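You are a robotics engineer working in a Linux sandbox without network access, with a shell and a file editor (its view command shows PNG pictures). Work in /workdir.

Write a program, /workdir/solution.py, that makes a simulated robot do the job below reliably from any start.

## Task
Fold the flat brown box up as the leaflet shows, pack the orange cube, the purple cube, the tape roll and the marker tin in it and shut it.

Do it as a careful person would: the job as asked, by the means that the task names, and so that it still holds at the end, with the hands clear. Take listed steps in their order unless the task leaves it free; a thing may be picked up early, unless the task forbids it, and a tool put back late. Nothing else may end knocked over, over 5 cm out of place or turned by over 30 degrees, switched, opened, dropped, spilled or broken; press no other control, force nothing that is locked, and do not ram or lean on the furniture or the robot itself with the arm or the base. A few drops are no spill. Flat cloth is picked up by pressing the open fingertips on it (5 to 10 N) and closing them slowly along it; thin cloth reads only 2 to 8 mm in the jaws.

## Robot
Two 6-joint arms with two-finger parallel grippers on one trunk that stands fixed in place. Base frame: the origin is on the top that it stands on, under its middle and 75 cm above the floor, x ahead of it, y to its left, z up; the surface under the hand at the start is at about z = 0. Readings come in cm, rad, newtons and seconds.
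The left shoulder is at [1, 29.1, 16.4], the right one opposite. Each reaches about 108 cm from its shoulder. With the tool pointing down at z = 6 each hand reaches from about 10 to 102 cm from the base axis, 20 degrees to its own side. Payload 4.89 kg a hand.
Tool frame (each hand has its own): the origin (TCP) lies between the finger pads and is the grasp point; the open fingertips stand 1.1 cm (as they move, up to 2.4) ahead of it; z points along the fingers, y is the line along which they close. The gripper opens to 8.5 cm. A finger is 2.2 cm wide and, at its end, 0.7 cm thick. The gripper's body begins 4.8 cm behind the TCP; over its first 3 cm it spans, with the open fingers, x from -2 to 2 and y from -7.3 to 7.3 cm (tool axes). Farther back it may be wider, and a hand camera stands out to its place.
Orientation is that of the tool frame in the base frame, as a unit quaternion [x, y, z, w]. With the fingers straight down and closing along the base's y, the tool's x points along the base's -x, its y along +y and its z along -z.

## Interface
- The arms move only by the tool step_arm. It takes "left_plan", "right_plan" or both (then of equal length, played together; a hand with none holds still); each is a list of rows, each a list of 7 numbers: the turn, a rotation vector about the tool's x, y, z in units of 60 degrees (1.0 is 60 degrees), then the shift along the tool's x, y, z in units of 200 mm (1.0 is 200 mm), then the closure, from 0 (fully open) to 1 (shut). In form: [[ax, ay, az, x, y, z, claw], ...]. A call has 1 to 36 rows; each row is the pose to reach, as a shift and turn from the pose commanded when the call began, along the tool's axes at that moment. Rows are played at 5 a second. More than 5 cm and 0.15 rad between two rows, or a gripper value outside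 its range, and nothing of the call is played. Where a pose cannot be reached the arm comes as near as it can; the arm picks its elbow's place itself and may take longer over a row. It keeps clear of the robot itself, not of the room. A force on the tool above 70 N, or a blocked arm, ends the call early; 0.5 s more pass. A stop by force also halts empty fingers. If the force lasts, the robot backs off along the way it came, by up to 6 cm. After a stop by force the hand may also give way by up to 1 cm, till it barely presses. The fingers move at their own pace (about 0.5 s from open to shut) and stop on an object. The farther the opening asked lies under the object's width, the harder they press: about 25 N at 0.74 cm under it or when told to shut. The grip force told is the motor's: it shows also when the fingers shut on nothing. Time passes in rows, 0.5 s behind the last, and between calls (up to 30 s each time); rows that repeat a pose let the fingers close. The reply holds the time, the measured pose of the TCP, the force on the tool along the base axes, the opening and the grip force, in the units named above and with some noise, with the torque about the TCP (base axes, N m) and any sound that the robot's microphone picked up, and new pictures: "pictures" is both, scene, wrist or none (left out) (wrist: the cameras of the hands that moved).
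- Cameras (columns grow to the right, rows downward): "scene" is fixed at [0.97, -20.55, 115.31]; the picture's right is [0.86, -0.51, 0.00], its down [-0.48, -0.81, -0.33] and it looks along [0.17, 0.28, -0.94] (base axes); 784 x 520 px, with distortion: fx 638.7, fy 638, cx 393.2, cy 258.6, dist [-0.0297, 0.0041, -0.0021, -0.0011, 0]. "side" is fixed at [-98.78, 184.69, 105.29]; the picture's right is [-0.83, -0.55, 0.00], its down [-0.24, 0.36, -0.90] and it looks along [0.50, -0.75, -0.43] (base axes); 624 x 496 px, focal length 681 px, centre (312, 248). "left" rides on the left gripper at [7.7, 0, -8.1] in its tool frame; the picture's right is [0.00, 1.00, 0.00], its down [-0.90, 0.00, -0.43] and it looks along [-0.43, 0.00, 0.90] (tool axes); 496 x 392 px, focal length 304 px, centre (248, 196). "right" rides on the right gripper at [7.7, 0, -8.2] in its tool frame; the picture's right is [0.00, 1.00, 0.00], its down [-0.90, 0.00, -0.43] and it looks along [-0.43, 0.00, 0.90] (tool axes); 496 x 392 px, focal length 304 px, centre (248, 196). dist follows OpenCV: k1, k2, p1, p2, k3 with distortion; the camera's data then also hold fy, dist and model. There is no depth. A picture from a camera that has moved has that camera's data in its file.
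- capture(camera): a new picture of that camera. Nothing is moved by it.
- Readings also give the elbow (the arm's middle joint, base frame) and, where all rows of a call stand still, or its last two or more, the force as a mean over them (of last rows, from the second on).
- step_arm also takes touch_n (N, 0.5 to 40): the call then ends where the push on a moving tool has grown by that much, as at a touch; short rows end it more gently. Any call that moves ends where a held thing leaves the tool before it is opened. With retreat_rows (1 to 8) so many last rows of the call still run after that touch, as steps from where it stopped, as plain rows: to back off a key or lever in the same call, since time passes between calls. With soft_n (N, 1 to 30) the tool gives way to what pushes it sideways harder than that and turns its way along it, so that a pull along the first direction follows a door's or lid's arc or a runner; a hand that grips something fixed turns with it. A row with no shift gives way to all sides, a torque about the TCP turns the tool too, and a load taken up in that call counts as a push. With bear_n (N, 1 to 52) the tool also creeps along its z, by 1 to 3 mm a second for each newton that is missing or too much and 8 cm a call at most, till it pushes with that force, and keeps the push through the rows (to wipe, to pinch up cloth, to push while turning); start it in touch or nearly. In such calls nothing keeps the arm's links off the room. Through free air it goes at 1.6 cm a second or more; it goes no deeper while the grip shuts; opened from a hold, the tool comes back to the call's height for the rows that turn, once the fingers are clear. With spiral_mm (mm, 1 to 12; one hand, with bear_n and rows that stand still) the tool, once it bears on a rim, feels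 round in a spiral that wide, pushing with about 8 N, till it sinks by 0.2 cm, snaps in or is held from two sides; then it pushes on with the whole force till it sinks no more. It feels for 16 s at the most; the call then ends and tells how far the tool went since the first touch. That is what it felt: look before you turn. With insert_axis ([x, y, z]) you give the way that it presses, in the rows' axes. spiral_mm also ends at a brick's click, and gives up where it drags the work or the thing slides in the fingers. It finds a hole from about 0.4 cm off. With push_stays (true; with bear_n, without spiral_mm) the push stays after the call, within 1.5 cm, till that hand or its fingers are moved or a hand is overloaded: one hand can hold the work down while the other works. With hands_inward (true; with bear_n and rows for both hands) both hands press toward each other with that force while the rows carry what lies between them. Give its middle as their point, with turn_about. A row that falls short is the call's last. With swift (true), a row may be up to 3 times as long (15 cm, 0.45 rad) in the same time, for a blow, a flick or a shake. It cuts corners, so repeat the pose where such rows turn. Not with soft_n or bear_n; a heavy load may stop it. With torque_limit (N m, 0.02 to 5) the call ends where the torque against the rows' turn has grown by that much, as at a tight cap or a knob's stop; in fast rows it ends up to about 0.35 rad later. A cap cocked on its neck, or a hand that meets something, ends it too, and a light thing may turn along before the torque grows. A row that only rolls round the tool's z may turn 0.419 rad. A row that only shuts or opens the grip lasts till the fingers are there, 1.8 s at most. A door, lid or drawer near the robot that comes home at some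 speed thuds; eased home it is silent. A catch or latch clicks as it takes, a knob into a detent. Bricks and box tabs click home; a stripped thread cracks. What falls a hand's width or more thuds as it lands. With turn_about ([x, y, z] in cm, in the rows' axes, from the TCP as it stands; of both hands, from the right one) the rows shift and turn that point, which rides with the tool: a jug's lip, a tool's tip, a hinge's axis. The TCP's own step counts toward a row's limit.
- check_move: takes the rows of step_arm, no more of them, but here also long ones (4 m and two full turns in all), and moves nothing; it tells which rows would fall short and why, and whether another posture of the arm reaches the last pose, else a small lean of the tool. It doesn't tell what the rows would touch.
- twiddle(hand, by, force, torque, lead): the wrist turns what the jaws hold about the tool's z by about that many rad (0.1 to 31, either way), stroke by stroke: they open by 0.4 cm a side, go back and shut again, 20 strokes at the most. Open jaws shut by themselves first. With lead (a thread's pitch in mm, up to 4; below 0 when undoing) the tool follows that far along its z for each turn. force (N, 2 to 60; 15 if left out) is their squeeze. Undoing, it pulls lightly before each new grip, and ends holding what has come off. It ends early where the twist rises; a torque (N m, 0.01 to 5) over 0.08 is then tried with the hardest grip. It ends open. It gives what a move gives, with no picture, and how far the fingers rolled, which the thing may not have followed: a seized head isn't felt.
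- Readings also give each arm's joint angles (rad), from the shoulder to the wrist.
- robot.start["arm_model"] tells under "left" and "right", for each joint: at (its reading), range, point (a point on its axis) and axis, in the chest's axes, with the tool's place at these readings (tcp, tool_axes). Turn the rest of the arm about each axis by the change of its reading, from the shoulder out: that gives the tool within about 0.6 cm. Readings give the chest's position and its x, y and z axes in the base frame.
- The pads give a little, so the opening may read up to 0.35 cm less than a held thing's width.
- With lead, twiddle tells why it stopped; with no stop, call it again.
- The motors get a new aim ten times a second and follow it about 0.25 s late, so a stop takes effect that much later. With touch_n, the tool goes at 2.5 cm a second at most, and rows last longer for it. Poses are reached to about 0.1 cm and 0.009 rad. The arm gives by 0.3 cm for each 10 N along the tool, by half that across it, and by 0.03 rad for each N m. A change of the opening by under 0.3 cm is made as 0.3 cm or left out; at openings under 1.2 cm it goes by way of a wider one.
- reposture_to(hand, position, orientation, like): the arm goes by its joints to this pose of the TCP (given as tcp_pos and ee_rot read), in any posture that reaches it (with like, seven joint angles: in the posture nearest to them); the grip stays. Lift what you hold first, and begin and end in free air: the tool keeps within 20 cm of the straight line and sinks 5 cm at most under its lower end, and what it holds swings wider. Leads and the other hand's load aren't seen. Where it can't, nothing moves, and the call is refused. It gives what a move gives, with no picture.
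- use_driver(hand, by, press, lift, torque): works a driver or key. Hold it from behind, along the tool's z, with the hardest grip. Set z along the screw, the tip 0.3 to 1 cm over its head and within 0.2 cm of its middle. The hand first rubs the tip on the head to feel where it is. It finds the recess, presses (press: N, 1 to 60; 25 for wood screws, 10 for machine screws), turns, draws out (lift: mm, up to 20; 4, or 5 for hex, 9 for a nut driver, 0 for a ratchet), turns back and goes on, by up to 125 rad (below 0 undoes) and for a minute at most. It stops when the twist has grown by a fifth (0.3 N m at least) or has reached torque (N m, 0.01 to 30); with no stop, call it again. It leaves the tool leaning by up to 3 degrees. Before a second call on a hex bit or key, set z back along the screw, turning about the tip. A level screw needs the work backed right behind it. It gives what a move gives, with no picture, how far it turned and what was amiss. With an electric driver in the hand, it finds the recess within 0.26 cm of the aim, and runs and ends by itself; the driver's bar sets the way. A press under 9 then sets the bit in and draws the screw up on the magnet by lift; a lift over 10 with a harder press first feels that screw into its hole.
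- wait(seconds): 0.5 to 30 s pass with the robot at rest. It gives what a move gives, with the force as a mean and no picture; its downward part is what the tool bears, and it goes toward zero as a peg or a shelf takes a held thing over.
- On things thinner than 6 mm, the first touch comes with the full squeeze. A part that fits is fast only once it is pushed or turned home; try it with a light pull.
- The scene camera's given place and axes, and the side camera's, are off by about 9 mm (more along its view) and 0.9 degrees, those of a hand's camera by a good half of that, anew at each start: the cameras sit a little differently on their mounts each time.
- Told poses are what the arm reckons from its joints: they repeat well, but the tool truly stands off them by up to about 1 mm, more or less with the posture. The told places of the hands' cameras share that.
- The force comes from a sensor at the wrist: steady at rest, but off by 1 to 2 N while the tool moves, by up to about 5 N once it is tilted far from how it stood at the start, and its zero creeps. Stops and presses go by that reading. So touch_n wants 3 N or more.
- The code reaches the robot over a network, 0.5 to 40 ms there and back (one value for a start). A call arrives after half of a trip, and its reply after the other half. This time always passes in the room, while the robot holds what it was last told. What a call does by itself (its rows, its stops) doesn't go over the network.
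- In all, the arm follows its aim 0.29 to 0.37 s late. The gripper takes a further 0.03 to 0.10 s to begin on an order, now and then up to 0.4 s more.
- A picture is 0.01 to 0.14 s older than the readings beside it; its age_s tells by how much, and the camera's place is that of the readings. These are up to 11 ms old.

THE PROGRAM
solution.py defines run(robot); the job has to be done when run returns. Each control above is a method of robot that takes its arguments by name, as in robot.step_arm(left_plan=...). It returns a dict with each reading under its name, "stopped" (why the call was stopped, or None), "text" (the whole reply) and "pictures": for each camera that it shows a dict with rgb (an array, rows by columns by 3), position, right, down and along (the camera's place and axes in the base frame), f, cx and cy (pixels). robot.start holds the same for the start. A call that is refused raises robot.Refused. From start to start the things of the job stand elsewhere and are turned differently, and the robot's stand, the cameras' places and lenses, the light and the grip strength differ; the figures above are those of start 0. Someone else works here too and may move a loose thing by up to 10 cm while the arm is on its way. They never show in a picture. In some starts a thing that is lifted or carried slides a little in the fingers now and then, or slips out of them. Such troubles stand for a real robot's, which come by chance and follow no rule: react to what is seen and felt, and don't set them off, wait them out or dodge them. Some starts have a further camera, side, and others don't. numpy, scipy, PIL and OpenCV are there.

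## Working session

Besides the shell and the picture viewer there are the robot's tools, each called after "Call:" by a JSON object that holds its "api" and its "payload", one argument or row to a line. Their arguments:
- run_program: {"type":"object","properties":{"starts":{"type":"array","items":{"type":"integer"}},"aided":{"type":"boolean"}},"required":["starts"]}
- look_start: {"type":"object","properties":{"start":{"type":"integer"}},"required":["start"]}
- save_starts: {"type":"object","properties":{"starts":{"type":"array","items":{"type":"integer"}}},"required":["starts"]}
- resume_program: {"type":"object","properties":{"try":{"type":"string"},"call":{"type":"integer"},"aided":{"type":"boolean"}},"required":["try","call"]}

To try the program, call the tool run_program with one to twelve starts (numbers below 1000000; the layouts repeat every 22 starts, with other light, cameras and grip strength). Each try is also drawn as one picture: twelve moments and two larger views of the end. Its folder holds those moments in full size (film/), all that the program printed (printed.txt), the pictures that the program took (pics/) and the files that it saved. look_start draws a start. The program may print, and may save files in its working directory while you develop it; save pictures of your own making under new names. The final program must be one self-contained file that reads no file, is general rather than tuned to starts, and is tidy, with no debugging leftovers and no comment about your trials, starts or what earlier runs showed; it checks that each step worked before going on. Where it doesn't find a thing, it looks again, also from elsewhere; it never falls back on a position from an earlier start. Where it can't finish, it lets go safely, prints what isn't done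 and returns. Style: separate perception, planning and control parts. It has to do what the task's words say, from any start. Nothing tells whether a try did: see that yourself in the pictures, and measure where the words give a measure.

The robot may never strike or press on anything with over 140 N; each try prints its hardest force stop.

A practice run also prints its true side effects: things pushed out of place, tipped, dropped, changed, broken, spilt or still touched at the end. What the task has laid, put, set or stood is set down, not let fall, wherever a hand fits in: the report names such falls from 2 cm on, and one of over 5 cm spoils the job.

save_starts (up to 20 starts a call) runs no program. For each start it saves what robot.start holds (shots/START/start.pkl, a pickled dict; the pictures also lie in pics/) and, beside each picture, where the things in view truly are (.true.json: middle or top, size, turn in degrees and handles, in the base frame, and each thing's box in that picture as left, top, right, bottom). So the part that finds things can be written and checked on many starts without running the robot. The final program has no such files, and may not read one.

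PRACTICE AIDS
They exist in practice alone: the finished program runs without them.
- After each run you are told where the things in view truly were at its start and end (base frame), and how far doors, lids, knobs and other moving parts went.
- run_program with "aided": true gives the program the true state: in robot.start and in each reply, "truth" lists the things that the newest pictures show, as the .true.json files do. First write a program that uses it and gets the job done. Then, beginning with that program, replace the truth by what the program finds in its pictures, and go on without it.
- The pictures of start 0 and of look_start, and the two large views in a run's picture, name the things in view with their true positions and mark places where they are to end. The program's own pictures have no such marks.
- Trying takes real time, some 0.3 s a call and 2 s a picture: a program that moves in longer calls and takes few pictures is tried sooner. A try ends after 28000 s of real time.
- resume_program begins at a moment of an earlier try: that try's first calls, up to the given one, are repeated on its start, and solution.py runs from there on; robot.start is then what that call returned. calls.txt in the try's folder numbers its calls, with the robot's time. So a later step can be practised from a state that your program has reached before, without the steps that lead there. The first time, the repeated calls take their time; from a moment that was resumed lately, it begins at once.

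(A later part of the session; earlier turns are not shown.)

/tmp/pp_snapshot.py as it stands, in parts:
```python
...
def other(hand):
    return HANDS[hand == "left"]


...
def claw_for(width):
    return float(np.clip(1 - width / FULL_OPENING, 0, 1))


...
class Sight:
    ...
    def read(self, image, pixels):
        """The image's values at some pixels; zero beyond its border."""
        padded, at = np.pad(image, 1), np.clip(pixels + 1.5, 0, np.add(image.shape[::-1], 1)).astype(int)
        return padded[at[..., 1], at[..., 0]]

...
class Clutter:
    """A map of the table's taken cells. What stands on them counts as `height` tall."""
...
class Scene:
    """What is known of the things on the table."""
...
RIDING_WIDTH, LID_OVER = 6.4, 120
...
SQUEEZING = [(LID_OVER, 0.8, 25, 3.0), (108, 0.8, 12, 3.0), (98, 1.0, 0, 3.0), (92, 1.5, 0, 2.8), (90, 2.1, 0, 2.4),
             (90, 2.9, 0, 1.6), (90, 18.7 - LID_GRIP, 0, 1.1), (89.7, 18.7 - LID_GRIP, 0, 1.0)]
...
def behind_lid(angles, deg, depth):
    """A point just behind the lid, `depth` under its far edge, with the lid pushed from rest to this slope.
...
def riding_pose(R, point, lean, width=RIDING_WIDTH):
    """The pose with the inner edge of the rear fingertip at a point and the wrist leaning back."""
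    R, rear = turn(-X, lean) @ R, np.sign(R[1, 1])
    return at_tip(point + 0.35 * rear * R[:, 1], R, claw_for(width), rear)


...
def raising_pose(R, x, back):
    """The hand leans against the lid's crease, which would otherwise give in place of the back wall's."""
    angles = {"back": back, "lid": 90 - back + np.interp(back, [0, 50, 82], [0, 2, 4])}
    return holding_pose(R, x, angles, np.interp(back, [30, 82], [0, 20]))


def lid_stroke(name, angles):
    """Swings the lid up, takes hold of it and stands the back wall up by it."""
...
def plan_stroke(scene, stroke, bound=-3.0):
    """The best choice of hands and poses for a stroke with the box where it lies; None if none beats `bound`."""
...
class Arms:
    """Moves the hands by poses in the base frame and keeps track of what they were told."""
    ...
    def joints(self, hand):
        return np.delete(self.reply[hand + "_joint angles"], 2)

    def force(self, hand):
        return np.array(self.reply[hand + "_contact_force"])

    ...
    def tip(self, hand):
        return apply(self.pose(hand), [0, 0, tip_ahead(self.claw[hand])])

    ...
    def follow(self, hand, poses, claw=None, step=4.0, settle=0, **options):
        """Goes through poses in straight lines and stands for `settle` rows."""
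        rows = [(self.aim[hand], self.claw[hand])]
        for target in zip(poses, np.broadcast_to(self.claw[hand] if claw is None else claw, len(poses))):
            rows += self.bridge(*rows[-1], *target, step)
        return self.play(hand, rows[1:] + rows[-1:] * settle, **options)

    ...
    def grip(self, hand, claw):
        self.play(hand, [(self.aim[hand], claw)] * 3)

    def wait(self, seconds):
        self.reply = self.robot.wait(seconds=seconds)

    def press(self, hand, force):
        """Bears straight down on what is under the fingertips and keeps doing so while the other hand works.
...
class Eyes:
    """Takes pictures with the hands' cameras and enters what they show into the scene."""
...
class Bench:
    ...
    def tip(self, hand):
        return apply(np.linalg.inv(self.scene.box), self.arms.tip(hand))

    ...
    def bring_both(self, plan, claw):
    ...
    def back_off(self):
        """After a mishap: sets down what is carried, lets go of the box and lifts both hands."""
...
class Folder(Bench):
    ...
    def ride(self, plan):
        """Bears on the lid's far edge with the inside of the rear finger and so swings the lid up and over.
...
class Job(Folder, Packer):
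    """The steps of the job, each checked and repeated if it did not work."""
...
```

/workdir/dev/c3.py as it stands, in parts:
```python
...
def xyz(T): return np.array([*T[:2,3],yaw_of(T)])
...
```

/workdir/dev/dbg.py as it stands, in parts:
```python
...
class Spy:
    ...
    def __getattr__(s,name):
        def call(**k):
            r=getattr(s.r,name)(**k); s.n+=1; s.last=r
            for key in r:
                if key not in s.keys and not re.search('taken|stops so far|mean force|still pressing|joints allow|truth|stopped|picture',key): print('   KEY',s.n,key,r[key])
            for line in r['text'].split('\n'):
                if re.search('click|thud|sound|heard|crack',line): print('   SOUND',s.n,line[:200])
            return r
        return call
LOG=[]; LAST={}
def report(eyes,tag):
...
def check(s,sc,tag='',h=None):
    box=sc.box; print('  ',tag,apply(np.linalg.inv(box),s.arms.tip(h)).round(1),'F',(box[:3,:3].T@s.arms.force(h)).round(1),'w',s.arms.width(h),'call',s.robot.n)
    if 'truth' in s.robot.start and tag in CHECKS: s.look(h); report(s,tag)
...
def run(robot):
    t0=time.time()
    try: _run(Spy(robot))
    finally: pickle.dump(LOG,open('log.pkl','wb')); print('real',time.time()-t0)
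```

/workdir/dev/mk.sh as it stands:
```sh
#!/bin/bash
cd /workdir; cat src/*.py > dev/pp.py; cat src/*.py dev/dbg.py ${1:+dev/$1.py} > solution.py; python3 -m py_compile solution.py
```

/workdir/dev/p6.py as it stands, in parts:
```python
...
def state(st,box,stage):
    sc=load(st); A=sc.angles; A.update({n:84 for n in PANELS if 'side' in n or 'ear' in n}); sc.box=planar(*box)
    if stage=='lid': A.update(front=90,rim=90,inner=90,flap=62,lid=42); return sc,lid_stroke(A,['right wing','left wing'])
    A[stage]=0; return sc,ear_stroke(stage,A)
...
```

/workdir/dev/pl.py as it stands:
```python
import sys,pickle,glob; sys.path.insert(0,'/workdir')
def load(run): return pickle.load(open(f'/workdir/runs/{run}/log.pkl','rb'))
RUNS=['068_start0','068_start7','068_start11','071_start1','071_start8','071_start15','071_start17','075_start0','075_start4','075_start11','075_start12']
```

```bash
cd /workdir; ls runs/081_start9; grep -n "STOP\|RETRY\|plan lid" runs/081_start9/printed.txt | cut -c1-400; grep -n "plan lid" -A28 runs/081_start9/printed.txt | cut -c1-260 | head -60; cat dev/lg.py
```

```text
calls.txt
film
film.png
log.pkl
pics
printed.txt
solution.py
158:STOP stopped in row 1 (right hand): the held thing left the tool; the commanded pose is now the measured one [ 1.04 -0.31  2.71  2.25  1.72 -0.79] [ 1.03  0.28  2.19  2.64  1.52 -0.27]
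201:plan lid left 2.8 2.2 off 0 z [ 0.  -0.2 -1. ] t 779
214:STOP stopped in row 4 (left hand): the held thing left the tool; the commanded pose is now the measured one [ 1.64 -0.64  2.41  1.77  1.58  0.07] [ 1.14  0.56  1.73  2.1   1.19 -2.04]
216:STOP stopped in row 14 (right hand): the force on the tool passed its limit at 70 N (the readings are from after the stop); the commanded pose is now the measured one [ 1.75 -0.59  2.3   1.66  1.83  0.2 ] [ 1.14  0.56  1.73  2.09  1.19 -2.04]
217:RETRY the left hand's move ended early (stopped in row 14 (right hand): the force on the tool passed its limit at 70 N (the readings are from after the stop); the commanded pose is now the measured one)
223:RETRY the left hand has no free way to its work
229:RETRY the left hand has no free way to its work
235:RETRY the left hand has no free way to its work
201:plan lid left 2.8 2.2 off 0 z [ 0.  -0.2 -1. ] t 779
202-   confirm 0.93 0.98 69.5 0.26 0.2
203-      T confirm_box err=(-0.2, 0.1, 0, 0)
204-   press [-4.2 -9.5 39.9] [-3.1 -4.6 40.7] [ 0.   -0.01  0.  ]
205-   pin [ 0.  -3.   0.7] [ 0.   0.4 -0.9] [-3.1 -4.6 40.7]
206-   bears True [-0.   -0.29 -1.15]
207-   on [-0.  30.5 -0.5] F [0.5 2.3 0.5] w 6.44 call 333
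208-      T on err=(-0.2, 0.2, 0, 0) flap=83.2 lid=-4.8
209-   ridden [ 0.   3.4 17.1] F [-0.6  0.6 -0.2] w 6.39 call 335
210-      T ridden err=(-0.2, 0.2, 0, 0) flap=59.5 lid=110.0
211-   press [ 2.4  1.5 23.8] [-0.5  1.9 26.5] [0.01 0.   0.  ]
212-   KEY 341 the left upper arm leant on something, up to 10 N 
213-   KEY 342 the left upper arm leant on something, up to 10 N 
214-STOP stopped in row 4 (left hand): the held thing left the tool; the commanded pose is now the measured one [ 1.64 -0.64  2.41  1.77  1.58  0.07] [ 1.14  0.56  1.73  2.1   1.19 -2.04]
215-   grip 0.85 39.7
216-STOP stopped in row 14 (right hand): the force on the tool passed its limit at 70 N (the readings are from after the stop); the commanded pose is now the measured one [ 1.75 -0.59  2.3   1.66  1.83  0.2 ] [ 1.14  0.56  1.73  2.09  1.19 -2.04]
217-RETRY the left hand's move ended early (stopped in row 14 (right hand): the force on the tool passed its limit at 70 N (the readings are from after the stop); the commanded pose is now the measured one)
218-   view left 0.78 0
219-   fit 0.98 0.98 156.5 {'back': 31, 'lid': 12, 'flap': 107, 'right wing': -3, 'left wing': 6}
220-     = find_box True call 355 log 67 ([9.5, 19.9], 90)
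221-      T find_box back=27.1 err=(-0.1, 0.3, 0, 0)
222-  move to [ 6. 20.] 95.0 for lid 2.5
223-RETRY the left hand has no free way to its work
224-   view left 0.83 0
225-   fit 0.99 0.98 178.0 {'back': 31, 'lid': 13, 'flap': 110, 'right wing': -3, 'left wing': 4}
226-     = find_box True call 359 log 68 ([9.6, 19.9], 90)
227-      T find_box err=(-0.1, 0.2, 0, 0) flap=103.5 lid=15.5
228-  move to [ 6. 20.] 95.0 for lid 2.5
229-RETRY the left hand has no free way to its work
import pickle,sys,cv2,numpy as np
# lg.py run  -> list ; lg.py run out cols scale idx...
L=pickle.load(open(f'/workdir/runs/{sys.argv[1]}/log.pkl','rb'))
if len(sys.argv)==2: print(' '.join(f"{i}:{e['tag'].replace(' ','_')}/{e['hand'][0]}" for i,e in enumerate(L))); sys.exit()
cols,sc=int(sys.argv[3]),float(sys.argv[4]); ims=[]
for i in map(int,sys.argv[5:]):
    e=L[i]; im=cv2.imdecode(e['pic']['rgb'],1)[...,::-1].copy(); im=cv2.resize(im,(int(496*sc),int(392*sc)),interpolation=cv2.INTER_CUBIC if sc>1 else cv2.INTER_AREA)
    im=np.clip(im.astype(float)*min(2.0,235/np.percentile(im,99)),0,255).astype(np.uint8)
    cv2.putText(im,f"{i} {e['tag']} {e['hand']}",(4,14),0,0.5,(0,255,255),1); ims.append(im)
ims+=[0*ims[0]]*(-len(ims)%cols)
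cv2.imwrite(f'/workdir/view/{sys.argv[2]}.png',np.vstack([np.hstack(ims[k:k+cols]) for k in range(0,len(ims),cols)]))
```

```bash
cd /workdir; grep -c "" runs/081_start9/calls.txt; sed -n 338,356p runs/081_start9/calls.txt | cut -c1-330; grep -l "leant on" runs/081_*/printed.txt; grep -h "leant on" runs/0[78]*/printed.txt | sort | uniq -c | cut -c1-120; python3 dev/lg.py 081_start9 | tr ' ' '\n' | tail -14 | tr '\n' ' '; ls runs/081_start9/film; cat dev/c3.py
```

```text
363
338 817.0 s step_arm
339 819.1 s step_arm
340 821.8 s step_arm
341 824.3 s step_arm
342 826.4 s step_arm
343 828.1 s step_arm
344 829.6 s step_arm
345 830.7 s step_arm
346 833.1 s step_arm
347 834.4 s step_arm
348 835.9 s step_arm
349 839.3 s step_arm
350 840.8 s step_arm
351 842.9 s step_arm
352 844.4 s step_arm
353 845.9 s step_arm
354 848.0 s step_arm
355 848.0 s capture
356 854.3 s step_arm
runs/081_start0/printed.txt
runs/081_start13/printed.txt
runs/081_start3/printed.txt
runs/081_start6/printed.txt
runs/081_start9/printed.txt
      1    KEY 299 the left upper arm leant on something, up to 10 N 
      1    KEY 300 the left upper arm leant on something, up to 10 N 
      1    KEY 307 the left upper arm leant on something, up to 11 N 
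      1    KEY 308 the left upper arm leant on something, up to 10 N 
      1    KEY 313 the left upper arm leant on something, up to 10 N 
      1    KEY 314 the left upper arm leant on something, up to 9 N 
      1    KEY 341 the left upper arm leant on something, up to 10 N 
      1    KEY 342 the left upper arm leant on something, up to 10 N 
      1    KEY 386 the left upper arm leant on something, up to 5 N 
57:inspect/l 58:confirm_box/l 59:confirm_box/r 60:inspect/r 61:confirm_box/l 62:inspect/l 63:confirm_box/l 64:confirm_box/r 65:check/l 66:check/l 67:inspect/l 68:inspect/l 69:inspect/l 70:inspect/l 00_0s.png
01_29s.png
02_71s.png
03_107s.png
04_155s.png
05_217s.png
06_275s.png
07_391s.png
08_495s.png
09_627s.png
10_863s.png
11_918s.png
import sys,time; sys.path.insert(0,'/workdir/dev')
from pl import *
from pp import *
np.set_printoptions(precision=2,suppress=True,linewidth=220)
def sight(e,mounts=None,neutral=None):
    p=dict(e['pic']); p['rgb']=cv2.imdecode(p['rgb'],1); r=e['reply']
    balls=[balls_of(h,np.delete(r[h+'_joint angles'],2),claw_for(r[h+'_grip_width'])) for h in HANDS]
    s=Sight(e['hand'],p,mounts[e['hand']] if mounts else np.eye(4),balls,neutral.get(e['hand']) if neutral is not None else None); s.rgb=p['rgb']
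    if neutral is not None: neutral.setdefault(e['hand'],s.neutral)
    return s
def xyz(T): return np.array([*T[:2,3],yaw_of(T)])
def err(T,G,period=360): d=np.linalg.inv(G)@T; return np.array([*d[:2,3],wrap(yaw_of(d),period)])
def draw(o,fit,txt=''):
    s=o.sight; im=np.clip(s.rgb[...,::-1]*min(2,235/np.percentile(s.rgb,99)),0,255).astype('u1').copy(); im[o.evidence==0]=im[o.evidence==0]//2+np.array([40,0,0],'u1')
    c=o.evidence>0; im[c&~grown(c,-1)]=(255,255,0)
    if fit is not None:
        slabs=[apply(fit.box@panel_frame(n,fit.angles),SLABS[n]) for n in PANELS]; P,_,_,m,_=rim_misfits(o,slabs)
        for p,d in zip(s.pixels(s.local(P)),m): cv2.circle(im,tuple(p.round().astype(int).tolist()),1,(0,255,0) if abs(d)<.35 else (0,0,255),-1)
    cv2.putText(im,txt,(4,14),0,0.5,(0,255,255),1); return im
def sheet(ims,name,cols=4,sc=.95):
    ims=[cv2.resize(i,None,fx=sc,fy=sc,interpolation=cv2.INTER_AREA) for i in ims]; ims+=[0*ims[0]]*(-len(ims)%cols)
    cv2.imwrite(f'/workdir/view/{name}.png',np.vstack([np.hstack(ims[k:k+cols]) for k in range(0,len(ims),cols)]))
FLAT=dict.fromkeys(PANELS,0.0)
if __name__=='__main__':
  for r in sys.argv[1:] or RUNS:
    L=load(r); N={}; es=[e for e in L if e['tag']=='survey']
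    if not es: continue
    t=time.time(); S=[sight(e,None,N) for e in es]; g=L[len(es)]; t1=time.time()
    lf,m=find_pattern(S,'leaflet',planar(42,0,0),(24,42,45),(1.5,1.5,5)); t2=time.time()
    tr,mt=find_pattern(S,'tray',planar(28,0,0),(30,85,90),(2,2,9)); t3=time.time()
    print(r,len(S),'leaflet',err(lf,g['leaflet']),round(m,2),'tray',xyz(tr),xyz(g['tray']) if g['tray'] is not None else None,round(mt,2),np.diff([t,t1,t2,t3]))
    for n in GOODS:
        T,m=find_pattern(S,n,tr,(16,16,45*('cube' in n)),(.6,.6,10)); print('   ',n,err(T,g['goods'][n],90) if n in g['goods'] else xyz(T),round(m,2),end='')
    t4=time.time(); O=[card_outline(s,lf) for s in S]; C=box_candidates(O,FLAT,planar(25,0,0),(26,50,180),4); t5=time.time()
    F=[fit_box(O,c,FLAT,{}) for c in C]; f=max(F,key=lambda f:f.overlap); t6=time.time(); f2=fit_box(O,f.box,FLAT,{},loose_mounts=True)
    print('\n    box',[round(k.overlap,2) for k in F],err(f.box,g['box']),round(f.agreement,2),'calib',err(f2.box,g['box']),round(f2.agreement,2),round(f2.overlap,3),np.diff([t3,t4,t5,t6]),flush=True)
    for s in S: s.pose=s.pose@f2.mounts[s.hand]
    sheet([draw(o,f2) for o in O],'a')
```

```bash
cd /workdir; cat dev/pl.py | head -30; cat > dev/h1.py <<'E'
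from c3 import *
for r in ['081_start0','081_start13','081_start3','081_start6','081_start9']:
    L=load(r)
    txt=open(f'/workdir/runs/{r}/printed.txt').read()
    print(r,[l.strip()[:60] for l in txt.split('\n') if 'leant' in l or 'plan lid' in l or 'ridden [' in l])
    for i,e in enumerate(L):
        if e['tag']=='check':
            q=np.delete(e['reply']['left_joint angles'],2); print('   ',i,e['call'],e['hand'],xyz(e['box']),q,np.delete(e['reply']['right_joint angles'],2))
E
cd dev; OMP_NUM_THREADS=1 python3 h1.py | cut -c1-330
```

```text
import sys,pickle,glob; sys.path.insert(0,'/workdir')
def load(run): return pickle.load(open(f'/workdir/runs/{run}/log.pkl','rb'))
RUNS=['068_start0','068_start7','068_start11','071_start1','071_start8','071_start15','071_start17','075_start0','075_start4','075_start11','075_start12']
081_start0 ['plan lid left 1.9 1.0 off 0 z [ 0.3 -0.2 -0.9] t 681', 'ridden [-0.   3.4 17. ] F [-1.1 -1.2 -1.5] w 6.48 call 292', 'plan lid left 2.5 1.9 off 0 z [ 0.  -0.2 -1. ] t 914', 'ridden [-0.   1.1 21. ] F [ 0.4 -0.6  0.2] w 6.4 call 380', 'KEY 386 the left upper arm leant on something, up to 5 N']
    45 234 left [11.98 12.05 45.08] [ 0.58 -0.12  2.46  2.32  1.4  -1.77] [1.06 0.17 2.27 2.44 1.57 0.27]
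    46 238 left [11.98 12.05 45.08] [ 0.58 -0.11  2.46  2.33  1.4  -1.77] [1.06 0.17 2.27 2.44 1.58 0.27]
    47 242 left [11.98 12.05 45.08] [ 0.58 -0.11  2.46  2.33  1.4  -1.77] [1.06 0.17 2.27 2.44 1.57 0.27]
    56 291 left [27.73 18.96 89.56] [ 1.56 -0.05  2.53  2.13  1.74  0.04] [ 0.83  0.5   1.85  2.37  1.37 -1.51]
    57 293 left [27.73 18.96 89.56] [ 0.91 -0.37  2.39  1.99  2.13 -0.59] [ 0.83  0.5   1.85  2.37  1.37 -1.51]
    58 309 left [27.73 18.96 89.56] [ 1.02 -0.45  2.27  1.67  2.02 -0.47] [ 0.83  0.5   1.85  2.37  1.37 -1.52]
    59 313 left [27.73 18.96 89.56] [ 1.11 -0.46  2.25  1.56  1.93 -0.39] [ 0.83  0.39  1.8   2.2   1.36 -1.52]
    60 326 right [27.73 18.96 89.56] [ 1.11 -0.46  2.25  1.56  1.93 -0.39] [ 0.88 -0.06  2.34  2.87  1.01 -0.5 ]
    61 342 right [24. 10. 25.] [ 0.63 -1.07  2.55  1.84  1.77 -2.07] [0.9  0.45 1.4  1.72 1.06 2.8 ]
    70 379 left [13.33 14.22 77.74] [ 1.41 -0.68  2.36  1.76  1.77 -0.39] [ 0.96  0.38  2.19  2.76  1.18 -1.94]
    71 381 left [13.33 14.22 77.74] [ 1.19 -0.67  2.44  2.03  1.93 -0.64] [ 0.96  0.38  2.19  2.76  1.18 -1.94]
    90 476 left [21.97  7.91 65.11] [0.83 0.02 2.41 2.61 1.65 0.39] [ 0.64  0.29  2.07  2.23  1.34 -1.3 ]
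081_start13 ['plan lid left 2.8 2.2 off 0 z [ 0.  -0.2 -1. ] t 672', 'ridden [ 0.   3.4 17. ] F [0.5 1.1 0.1] w 6.43 call 293', 'KEY 299 the left upper arm leant on something, up to 10 N', 'KEY 300 the left upper arm leant on something, up to 10 N', 'plan lid left 2.5 1.9 off 0 z [ 0.  -0.2 -1. ] t 896', 'ridden [ 0.   0.1 21.7]
    45 233 right [12.88 12.82 50.31] [ 0.55 -0.07  2.53  2.44  1.4  -1.72] [1.04 0.11 2.22 2.33 1.57 2.52]
    46 237 right [12.88 12.82 50.31] [ 0.55 -0.07  2.53  2.44  1.4  -1.72] [1.04 0.11 2.22 2.34 1.57 2.52]
    47 241 right [12.88 12.82 50.31] [ 0.55 -0.07  2.52  2.43  1.4  -1.72] [1.04 0.11 2.22 2.34 1.57 2.52]
    56 292 left [ 5.79 19.94 89.77] [2.25 0.16 2.38 2.43 1.7  0.68] [ 1.14  0.56  1.73  2.11  1.18 -2.04]
    57 294 left [ 5.79 19.94 89.77] [ 1.62 -0.64  2.46  1.8   2.01  0.05] [ 1.14  0.56  1.73  2.11  1.18 -2.04]
    58 310 left [ 5.79 19.94 89.77] [ 1.77 -0.59  2.31  1.66  1.87  0.21] [ 1.14  0.56  1.73  2.11  1.19 -2.04]
    59 314 left [ 5.79 19.94 89.77] [ 1.89 -0.52  2.28  1.69  1.79  0.33] [ 1.14  0.46  1.67  1.95  1.19 -2.03]
    60 329 right [ 24.  19. 100.] [ 1.15 -0.65  2.36  1.77  1.79 -0.26] [ 0.92  0.03  1.94  1.9   1.06 -1.63]
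    61 345 right [21.  9. 65.] [ 1.17 -0.72  2.41  1.86  1.72 -0.85] [1.04 0.6  1.15 1.13 1.05 2.88]
    67 377 left [22.07 14.15 70.21] [ 1.11 -0.89  2.45  1.69  1.69 -0.81] [ 0.82  0.41  2.14  2.74  1.18 -1.94]
    68 379 left [22.07 14.15 70.21] [ 0.77 -0.68  2.46  2.18  1.74 -1.18] [ 0.82  0.41  2.14  2.74  1.18 -1.94]
    69 393 left [22.07 14.15 70.21] [ 0.95 -0.84  2.47  1.9   1.75 -0.99] [ 0.82  0.41  2.13  2.73  1.18 -1.94]
    70 397 left [22.07 14.15 70.21] [ 1.05 -0.88  2.44  1.74  1.72 -0.88] [ 0.83  0.27  2.08  2.52  1.18 -1.94]
    71 410 right [22.07 14.15 70.21] [ 1.06 -0.88  2.45  1.74  1.72 -0.88] [ 1.03  0.07  1.89  1.85  1.06 -0.22]
    75 430 left [24.09 13.49 70.37] [ 1.02 -0.88  2.45  1.71  1.68 -0.91] [ 0.79  0.41  2.12  2.71  1.18 -1.98]
    76 432 left [24.09 13.49 70.37] [ 0.73 -0.63  2.45  2.23  1.73 -1.22] [ 0.79  0.41  2.12  2.71  1.18 -1.98]
    77 446 left [24.09 13.49 70.37] [ 0.89 -0.81  2.46  1.94  1.74 -1.05] [ 0.79  0.41  2.12  2.7   1.18 -1.98]
    78 450 left [24.09 13.49 70.37] [ 0.98 -0.86  2.44  1.77  1.71 -0.95] [ 0.79  0.28  2.06  2.49  1.18 -1.98]
    79 463 right [24.09 13.49 70.37] [ 0.98 -0.86  2.44  1.77  1.7  -0.96] [ 0.89 -0.06  2.27  2.55  0.85 -2.56]
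    85 494 left [12.02 20.34 95.21] [ 1.84 -0.45  2.34  1.83  1.73  0.37] [ 1.03  0.51  1.93  2.53  1.15 -2.18]
    86 496 left [12.02 20.34 95.21] [ 1.2  -0.78  2.43  1.77  1.99 -0.31] [ 1.03  0.51  1.93  2.53  1.15 -2.18]
    87 510 left [12.02 20.34 95.21] [ 1.51 -0.68  2.35  1.67  1.89  0.02] [ 1.03  0.51  1.92  2.52  1.16 -2.18]
    88 514 left [12.02 20.34 95.21] [ 1.63 -0.61  2.32  1.68  1.8   0.15] [ 1.04  0.39  1.86  2.33  1.16 -2.18]
    89 527 right [12.02 20.34 95.21] [ 1.63 -0.61  2.32  1.68  1.79  0.15] [ 1.11  0.24  1.72  1.47  0.92 -0.71]
    110 622 left [22.02  9.1  65.69] [ 0.8  -0.01  2.44  2.62  1.64  0.36] [ 0.66  0.31  2.04  2.22  1.35 -1.29]
081_start3 ['plan lid left 2.8 2.2 off 0 z [ 0.  -0.2 -1. ] t 725', 'ridden [ 0.   3.4 17. ] F [-1.3 -0.1  2.7] w 6.38 call 307', 'KEY 313 the left upper arm leant on something, up to 10 N', 'KEY 314 the left upper arm leant on something, up to 9 N']
    46 238 left [ 13.8   12.14 100.17] [ 0.44 -0.43  2.63  2.22  1.57 -0.17] [ 0.91  0.31  2.12  2.55  1.44 -0.83]
    47 242 left [ 13.8   12.14 100.17] [ 0.44 -0.43  2.63  2.22  1.57 -0.17] [ 0.91  0.31  2.12  2.55  1.44 -0.82]
    48 246 left [ 13.8   12.14 100.17] [ 0.44 -0.42  2.63  2.22  1.57 -0.17] [ 0.91  0.31  2.12  2.54  1.44 -0.83]
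    59 306 left [ 8.74 20.13 94.94] [2.14 0.14 2.4  2.44 1.71 0.66] [ 1.11  0.59  1.66  2.03  1.21 -2.16]
    60 308 left [ 8.74 20.13 94.94] [ 1.48 -0.66  2.48  1.82  2.   -0.01] [ 1.11  0.59  1.66  2.03  1.21 -2.16]
    61 323 left [ 8.74 20.13 94.94] [ 1.65 -0.61  2.32  1.66  1.89  0.17] [ 1.11  0.59  1.66  2.03  1.21 -2.17]
    62 327 left [ 8.74 20.13 94.94] [ 1.76 -0.54  2.29  1.68  1.79  0.28] [ 1.11  0.5   1.6   1.87  1.21 -2.17]
    63 343 right [30. 18. 95.] [ 0.91 -0.67  2.39  1.84  1.76 -0.59] [ 0.83  0.07  1.91  1.89  1.06 -1.63]
    64 359 right [21.  9. 65.] [ 1.15 -0.73  2.41  1.85  1.72 -0.86] [1.04 0.6  1.15 1.13 1.05 2.88]
081_start6 ['plan lid left 2.8 2.2 off 0 z [ 0.  -0.2 -1. ] t 680', 'ridden [ 0.   3.4 17.1] F [-0.9  2.1 -1. ] w 6.48 call 301', 'KEY 307 the left upper arm leant on something, up to 11 N', 'KEY 308 the left upper arm leant on something, up to 10 N']
    46 240 right [19.93 16.05 65.16] [ 0.41 -0.05  2.5   2.46  1.57 -1.59] [ 0.9   0.21  2.16  2.54  1.53 -0.23]
    47 244 right [19.93 16.05 65.16] [ 0.41 -0.05  2.5   2.46  1.57 -1.59] [ 0.9   0.21  2.16  2.54  1.53 -0.23]
    48 248 right [19.93 16.05 65.16] [ 0.41 -0.05  2.5   2.46  1.57 -1.59] [ 0.9   0.21  2.16  2.54  1.53 -0.23]
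    57 300 left [ 5.96 19.71 89.69] [2.25 0.17 2.37 2.43 1.7  0.68] [ 1.14  0.55  1.74  2.12  1.19 -2.04]
    58 302 left [ 5.96 19.71 89.69] [ 1.61 -0.64  2.46  1.81  2.01  0.04] [ 1.14  0.55  1.74  2.12  1.19 -2.04]
    59 317 left [ 5.96 19.71 89.69] [ 1.76 -0.59  2.31  1.66  1.88  0.2 ] [ 1.14  0.55  1.74  2.12  1.2  -2.04]
    60 321 left [ 5.96 19.71 89.69] [ 1.88 -0.52  2.28  1.7   1.79  0.32] [ 1.14  0.45  1.68  1.96  1.2  -2.04]
    61 336 right [27. 18. 95.] [ 1.02 -0.68  2.38  1.8   1.77 -0.48] [ 0.88  0.03  1.95  1.93  1.05 -1.58]
    62 352 right [28. 12. 75.] [ 0.93 -0.72  2.41  1.87  1.71 -0.92] [1.02 0.76 0.87 0.94 1.17 2.71]
081_start9 ['plan lid left 2.8 2.2 off 0 z [ 0.  -0.2 -1. ] t 779', 'ridden [ 0.   3.4 17.1] F [-0.6  0.6 -0.2] w 6.39 call 335', 'KEY 341 the left upper arm leant on something, up to 10 N', 'KEY 342 the left upper arm leant on something, up to 10 N']
    52 266 left [11.95 15.98 74.67] [ 0.43 -0.4   2.62  2.22  1.56  0.95] [ 1.02  0.28  2.19  2.63  1.52 -0.28]
    53 270 left [11.95 15.98 74.67] [ 0.44 -0.4   2.62  2.23  1.56  0.95] [ 1.02  0.28  2.19  2.63  1.52 -0.28]
    54 274 left [11.95 15.98 74.67] [ 0.44 -0.4   2.62  2.23  1.57  0.95] [ 1.02  0.28  2.19  2.64  1.52 -0.28]
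    65 334 left [ 5.74 19.84 90.21] [2.25 0.17 2.37 2.43 1.7  0.69] [ 1.14  0.56  1.73  2.1   1.19 -2.04]
    66 336 left [ 5.74 19.84 90.21] [ 1.63 -0.63  2.46  1.8   2.01  0.07] [ 1.14  0.56  1.73  2.1   1.19 -2.04]
```

```bash
cd /workdir; cat > dev/res.py <<'E'
import sys,pickle,base64,zlib,numpy as np
# res.py RUN IDX [SCRIPT] -> dev/state.py: restores the scene of that log entry and runs the remaining steps (or SCRIPT's go(job))
L=pickle.load(open(f'/workdir/runs/{sys.argv[1]}/log.pkl','rb')); e=L[int(sys.argv[2])]
st={k:e[k] for k in ('box','angles','leaflet','tray','goods','packed','mounts','neutral','clutter','claw','carrying')}
blob=base64.b64encode(zlib.compress(pickle.dumps(st))).decode()
extra=open(f'/workdir/dev/{sys.argv[3]}.py').read() if len(sys.argv)>3 else '''
def go(job):
    for step in (job.fold_body,job.fold_lid,job.pack,job.close):
        step()
    say('done')
'''
open('/workdir/dev/state.py','w').write(f'''
import base64,zlib
ST=pickle.loads(zlib.decompress(base64.b64decode("{blob}")))
{extra}
def _run(robot):
    robot.start={{**robot.start,**robot.wait(seconds=0.5)}}; robot.n+={e['call']}
    arms=Arms(robot); scene=Scene(ST['box'],{{**Scene().angles,**ST['angles']}},ST['leaflet'],ST['tray'],Clutter(ST['clutter'],9.0),ST['goods'],ST['packed'])
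    eyes=Eyes(robot,arms,scene); eyes.mounts,eyes.neutral=ST['mounts'],ST['neutral']; arms.claw.update(ST['claw']); arms.carrying.update(ST['carrying'])
    job=Job(arms,scene,eyes)
    try: go(job)
    except Failed as error:
        say('FAILED',error)
        with suppress(Failed): job.back_off()
''')
print('resume at call',e['call'],e['tag'])
E
python3 - <<'E'
import re
p='/workdir/dev/dbg.py'; s=open(p).read()
s=s.replace("NAMES={","""say=print; DEBUG=open('debug.txt','w')
def print(*a,**k):
    say(*a,**k,file=DEBUG,flush=True)
    if a and isinstance(a[0],str) and re.match('RETRY|Stopped|The box|real|   KEY.*lean',a[0]+' '+' '.join(map(str,a[1:3]))): say(*[str(x)[:150] for x in a],**k)
NAMES={""",1)
s=s.replace("""        def call(**k):
            r=getattr(s.r,name)(**k); s.n+=1; s.last=r
""","""        def call(**k):
            r=getattr(s.r,name)(**k); s.n+=1; s.last=r
            if 'left_tcp_pos' in r: CALLS.append((s.n,name,{a:b for a,b in k.items() if 'plan' not in a},{a:b for a,b in r.items() if a not in('pictures','text','truth','arm_model')}))
""")
s=s.replace("LOG=[]; LAST={}","LOG=[]; LAST={}; CALLS=[]")
s=s.replace("pickle.dump(LOG,open('log.pkl','wb'));","pickle.dump(LOG,open('log.pkl','wb')); pickle.dump(CALLS,open('calls.pkl','wb'));")
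open(p,'w').write(s)
E
cat > dev/x9.py <<'E'
def go(job):
    arms,scene=job.arms,job.scene; rb=arms.robot
    plan=plan_stroke(scene,lid_stroke('lid',scene.angles)); hand=plan.hand; say(hand,plan.offset,plan.room)
    job.bring_both(plan,claw_for(RIDING_WIDTH))
    rest=dict(scene.angles); R=job.ride(plan); arms.press(other(hand),25.0)
    def st(tag,pics=()):
        say(tag,'tip',job.tip(hand).round(1),'w',arms.width(hand),'F',arms.force('left'),arms.force('right'),'pin',job.tip(other(hand)).round(2),arms.joints('left'),[k for k in arms.reply if 'lean' in k])
        for c in pics:
            try: p=rb.capture(camera=c)['pictures'][c]; cv2.imwrite(f'x_{tag}_{c}.png',p['rgb'][...,::-1])
            except Exception as e: pass
    for deg, depth, lean, width in SQUEEZING:
        goal = scene.box @ riding_pose(R, behind_lid(rest, deg, depth) + plan.offset * X, lean, width)
        arms.follow(hand, [goal], claw_for(width), step=0.4, settle=2); st(f's{deg}',('scene','side') if deg in(98,92) else ())
    arms.grip(hand,1.0); st('grip')
    for back in range(4,83,6):
        arms.follow(hand,[scene.box@raising_pose(R,plan.offset,back)],step=0.7,settle=1); st(f'b{back}'); job.eyes.check(scene,'held',other(hand))
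E
python3 dev/res.py 081_start9 64 x9; bash dev/mk.sh state
```

```text
resume at call 324 confirm_box
```

Call:
{"api": "resume_program", "payload": {
  "try": "081_start9",
  "call": 324,
  "aided": true
}}

```text
start 9: the program ran to its end; ended at 853 s after 58 calls; force stops 0; side effects: parcel is still touched; parcel lid is still touched; parcel flap is still touched; picture: runs/082_start9/film.png
truly, at the start (base frame, cm): flat brown box middle [10.7, 21.8, 0.2], turned -11.0 degrees; orange cube middle [-0.6, -24.9, 2.1], turned 85.0 degrees; flat brown box inside top [10.7, 22.0, 0.3], turned -11.0 degrees; purple cube middle [1.3, -15.7, 2.1], turned 73.0 degrees; tape roll middle [9.7, -27.0, 1.4], turned 78.0 degrees; marker tin middle [11.6, -17.8, 1.9], turned 78.0 degrees; mailer box lid middle [74.0, 0.3, 7.5], turned to -0.0 degrees (shut 0.0, open 125.0); tracker power switch middle [44.5, -60.0, 5.1], turned to -7.0 degrees (shut -7.0, open 7.0); large mailer box middle [77.2, 0.2, 4.1], turned -91.0 degrees; log key middle [44.5, -65.0, 4.8], slid to -0.0 (shut 0.0, open 0.5); flat box leaflet middle [40.9, 11.4, 13.3], turned -97.0 degrees; calibration key middle [44.5, -70.0, 4.8], slid to -0.0 (shut 0.0, open 0.5); blue marker box middle [66.5, -52.0, 3.4], turned -102.0 degrees; record key middle [44.5, -75.0, 4.8], slid to -0.0 (shut 0.0, open 0.5); test lamp switch middle [41.7, -46.1, 3.0], turned to 7.0 degrees (shut -7.0, open 7.0); violet test lamp middle [43.6, -43.6, 4.2], turned 142.0 degrees
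truly, at the end (base frame, cm): flat brown box middle [6.0, 19.9, 0.2], turned 91.0 degrees; orange cube middle [-0.6, -24.9, 2.1], turned 85.0 degrees; tape roll middle [9.7, -27.0, 1.4], turned 78.0 degrees; marker tin middle [11.6, -17.8, 1.9], turned 78.0 degrees; flat brown box lid flap middle [-4.1, 19.8, 21.9], turned to 168.1 degrees (shut 90.0, open 0.0); flat brown box inner wall middle [15.2, 20.0, 2.7], turned to 89.1 degrees (shut 90.0, open 0.0); flat brown box front wall middle [16.0, 20.0, 2.7], turned to 89.4 degrees (shut 90.0, open 0.0); flat brown box wall top middle [15.6, 20.0, 5.2], turned to 90.1 degrees (shut 90.0, open 0.0); flat brown box lid middle [-4.2, 19.8, 14.6], turned to -3.0 degrees (shut 90.0, open 0.0); flat brown box right front ear middle [15.5, 26.5, 2.7], turned to 89.6 degrees (shut 90.0, open 0.0); flat brown box left side middle [6.1, 10.5, 2.7], turned to 89.2 degrees (shut 90.0, open 0.0); flat brown box right side middle [5.9, 29.4, 2.7], turned to 89.2 degrees (shut 90.0, open 0.0); flat brown box left lid wing middle [-4.1, 8.9, 14.9], turned to 0.5 degrees (shut 90.0, open 0.0); flat brown box right lid wing middle [-4.2, 30.7, 14.9], turned to 4.9 degrees (shut 90.0, open 0.0); flat brown box back wall middle [-3.9, 19.8, 2.7], turned to 90.6 degrees (shut 90.0, open 0.0); flat brown box left back ear middle [-3.5, 13.2, 2.7], turned to 90.1 degrees (shut 90.0, open 0.0)
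truly, parts that move: mailer box lid turns from 0 (shut) to 125 (open) degrees: -0 at the start, -0 to -0 on the way, -0 at the end; tracker power switch turns from -7 (shut) to 7 (open) degrees: -7 at the start, -7 to -7 on the way, -7 at the end; log key slides from 0 (shut) to 5 (open) mm: -0 at the start, -0 to -0 on the way, -0 at the end; calibration key slides from 0 (shut) to 5 (open) mm: -0 at the start, -0 to -0 on the way, -0 at the end; record key slides from 0 (shut) to 5 (open) mm: -0 at the start, -0 to -0 on the way, -0 at the end; test lamp switch turns from -7 (shut) to 7 (open) degrees: 7 at the start, 7 to 7 on the way, 7 at the end; flat brown box right back ear turns from 90 (shut) to 0 (open) degrees: 0 at the start, -18.4 to 151.5 on the way, 86.6 at the end; flat brown box right side turns from 90 (shut) to 0 (open) degrees: 0 at the start, 0 to 142.8 on the way, 89.2 at the end
 3.9] [-1.4 -0.9 24.6] pin [ 0.03 -3.06  0.75] [ 1.6  -0.66  2.4   1.74  1.57  0.02] []
s90 tip [-0.2 14.4 16. ] w 1.52 F [0.5 0.2 3.7] [-1.5 -0.9 24.2] pin [ 0.03 -3.06  0.75] [ 1.61 -0.65  2.42  1.77  1.57  0.04] []
s90 tip [-0.1 14.6 15. ] w 0.99 F [0.7 0.9 3.2] [-1.3 -0.9 24.4] pin [ 0.03 -3.06  0.75] [ 1.62 -0.63  2.44  1.81  1.57  0.05] []
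s89.7 tip [-0.2 14.8 14.9] w 0.97 F [0.7 2.6 1.7] [-1.  -0.9 24.7] pin [ 0.03 -3.06  0.75] [ 1.63 -0.63  2.44  1.81  1.57  0.06] []
grip tip [-0.2 14.8 14.9] w 0.85 F [ 1.4 -0.4  0.2] [-1.1 -0.9 24.4] pin [ 0.03 -3.06  0.75] [ 1.63 -0.62  2.44  1.81  1.57  0.07] []
b4 tip [-0.2 14.8 15.2] w 0.85 F [ 1.4  2.2 -1.2] [-1.2 -1.2 25.1] pin [ 0.03 -3.06  0.75] [ 1.63 -0.63  2.43  1.8   1.57  0.07] []
b10 tip [-0.2 14.6 15.7] w 0.85 F [ 0.7  1.  -2.7] [-1.1 -1.3 25.5] pin [ 0.03 -3.06  0.75] [ 1.62 -0.64  2.42  1.78  1.57  0.06] []
b16 tip [-0.1 14.5 16.2] w 0.85 F [ 0.   3.7 -3.9] [-1.  -0.5 24.6] pin [ 0.04 -3.07  0.75] [ 1.62 -0.64  2.41  1.76  1.57  0.05] []
b22 tip [-0.1 14.2 16.7] w 0.85 F [-0.6  2.9 -3.9] [-1.  -0.8 24.7] pin [ 0.04 -3.07  0.75] [ 1.6  -0.65  2.4   1.75  1.57  0.04] []
b28 tip [-0.1 13.9 17.1] w 0.85 F [-0.4  0.8 -4.9] [-1.  -0.9 24.4] pin [ 0.04 -3.07  0.75] [ 1.59 -0.66  2.39  1.72  1.57  0.02] []
b34 tip [-0.1 13.6 17.6] w 0.85 F [-0.3  3.8 -4.8] [-0.8 -0.9 24.5] pin [ 0.03 -3.07  0.75] [ 1.61 -0.65  2.38  1.72  1.59  0.04] []
b40 tip [-0.1 13.2 18. ] w 0.85 F [-1.1  1.3 -4.7] [-0.6 -0.8 24.5] pin [ 0.03 -3.07  0.75] [ 1.63 -0.64  2.36  1.71  1.63  0.07] []
b46 tip [-0.1 12.8 18.4] w 0.85 F [-0.7  3.4 -5.3] [-0.9 -1.  24.5] pin [ 0.03 -3.07  0.75] [ 1.66 -0.63  2.35  1.7   1.67  0.09] []
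b52 tip [-0.1 12.5 18.8] w 0.85 F [-2.6  3.3 -3.5] [-0.8 -0.8 24.5] pin [ 0.03 -3.08  0.75] [ 1.68 -0.62  2.33  1.69  1.7   0.11] []
b58 tip [-0.2 12.1 19.3] w 0.87 F [-5.5  3.5 -0.1] [-0.4 -1.4 24.5] pin [ 0.02 -3.09  0.75] [ 1.69 -0.62  2.33  1.68  1.72  0.12] []
b64 tip [-0.2 11.5 19.7] w 0.92 F [-6.8  4.5  6.1] [ 0.  -1.3 24.3] pin [ 0.02 -3.11  0.75] [ 1.71 -0.61  2.31  1.67  1.76  0.14] []
b70 tip [-0.2 10.8 19.9] w 0.87 F [-4.7  6.   7.4] [ 0.2 -1.7 24.6] pin [ 0.01 -3.11  0.75] [ 1.73 -0.6   2.31  1.66  1.81  0.17] []
b76 tip [-0.2 10.5 19.9] w 0.99 F [-8.9  4.8  3.8] [ 0.4 -1.5 24.4] pin [ 0.01 -3.13  0.75] [ 1.73 -0.6   2.31  1.66  1.82  0.17] []
b82 tip [-0.2 10.  20. ] w 1.2 F [-10.3   4.4   2.1] [ 1.8 -2.2 24.2] pin [-0.   -3.18  0.76] [ 1.74 -0.59  2.31  1.66  1.85  0.18] []
real 76.18362927436829
```

```bash
cd /workdir; ls runs/082_start9; head -12 runs/082_start9/printed.txt | cut -c1-220; grep "T held" runs/082_start9/debug.txt | cut -c1-120; python3 - <<'E'
import cv2,numpy as np,glob
fs=sorted(glob.glob('/workdir/runs/082_start9/x_*.png')); print(fs)
ims=[cv2.imread(f) for f in fs if 's98' in f]
ims=[cv2.resize(i,(int(i.shape[1]*620/i.shape[0]),620)) for i in ims]
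cv2.imwrite('/workdir/view/a.png',np.hstack(ims))
E
```

```text
calls.pkl
calls.txt
debug.txt
film
film.png
log.pkl
pics
printed.txt
solution.py
x_s92_scene.png
x_s92_side.png
x_s98_scene.png
x_s98_side.png
left 0 2.7792792320251465
s120 tip [-0.2  4.8 16.3] w 2.99 F [ 1.2 -0.5  0.7] [-0.9 -0.5 24.3] pin [ 0.08 -3.09  0.75] [ 1.68 -0.59  2.44  1.8   2.    0.12] []
s108 tip [-0.2  8.1 17.5] w 2.99 F [ 0.7 -0.1  2. ] [-1.2 -0.4 24.5] pin [ 0.08 -3.09  0.75] [ 1.58 -0.66  2.4   1.73  1.78  0.01] []
   KEY 344 the left upper arm leant on something, up to 11 N 
s98 tip [-0.3 11.1 17.8] w 3.04 F [ 4.8 -1.2  3. ] [-1.3 -0.9 24.6] pin [ 0.03 -3.05  0.75] [ 1.47 -0.71  2.4   1.69  1.58 -0.1 ] ['the left upper arm leant on something, up to 11 N']
   KEY 347 the left upper arm leant on something, up to 9 N 
s92 tip [-0.2 13.2 17.5] w 2.76 F [ 0.7 -0.3  4.2] [-1.4 -0.7 24.7] pin [ 0.02 -3.06  0.75] [ 1.56 -0.68  2.39  1.72  1.57 -0.02] ['the left upper arm leant on something, up to 9 N']
s90 tip [-0.2 13.9 16.8] w 2.48 F [0.4 0.8 3.9] [-1.4 -0.9 24.6] pin [ 0.03 -3.06  0.75] [ 1.6  -0.66  2.4   1.74  1.57  0.02] []
s90 tip [-0.2 14.4 16. ] w 1.52 F [0.5 0.2 3.7] [-1.5 -0.9 24.2] pin [ 0.03 -3.06  0.75] [ 1.61 -0.65  2.42  1.77  1.57  0.04] []
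s90 tip [-0.1 14.6 15. ] w 0.99 F [0.7 0.9 3.2] [-1.3 -0.9 24.4] pin [ 0.03 -3.06  0.75] [ 1.62 -0.63  2.44  1.81  1.57  0.05] []
s89.7 tip [-0.2 14.8 14.9] w 0.97 F [0.7 2.6 1.7] [-1.  -0.9 24.7] pin [ 0.03 -3.06  0.75] [ 1.63 -0.63  2.44  1.81  1.57  0.06] []
grip tip [-0.2 14.8 14.9] w 0.85 F [ 1.4 -0.4  0.2] [-1.1 -0.9 24.4] pin [ 0.03 -3.06  0.75] [ 1.63 -0.62  2.44  1.81  1.57  0.07] []
      T held LBE=82.9 RBE=84.9 Rwing=5.0 err=(-0.1, -0.1, -1, 0) flap=172.0 lid=86.2
      T held err=(-0.1, -0.1, -1, 0) lid=80.9
      T held err=(-0.1, -0.1, 0, 0) lid=75.4
      T held err=(-0.1, -0.1, 0, 0) lid=69.8
      T held err=(-0.1, -0.1, 0, 0) lid=63.9
      T held err=(-0.1, -0.1, 0, 0) lid=58.7
      T held LBE=85.0 err=(-0.1, -0.1, 0, 0) lid=53.0
      T held err=(-0.1, -0.1, 0, 0) lid=48.1
      T held RBE=86.6 err=(-0.1, -0.1, 0, 0) lid=39.8
      T held LBE=87.3 back=59.8 err=(-0.1, -0.1, -1, 0) lid=30.6
      T held back=72.0 err=(-0.1, 0.0, -1, 0) lid=16.5
      T held LBE=90.0 back=90.5 err=(-0.1, 0.0, -1, 0) lid=-5.3
      T held err=(0.0, 0.0, -1, 0)
      T held err=(0.0, 0.0, -1, 0) flap=168.1 lid=-3.0
['/workdir/runs/082_start9/x_s92_scene.png', '/workdir/runs/082_start9/x_s92_side.png', '/workdir/runs/082_start9/x_s98_scene.png', '/workdir/runs/082_start9/x_s98_side.png']
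```

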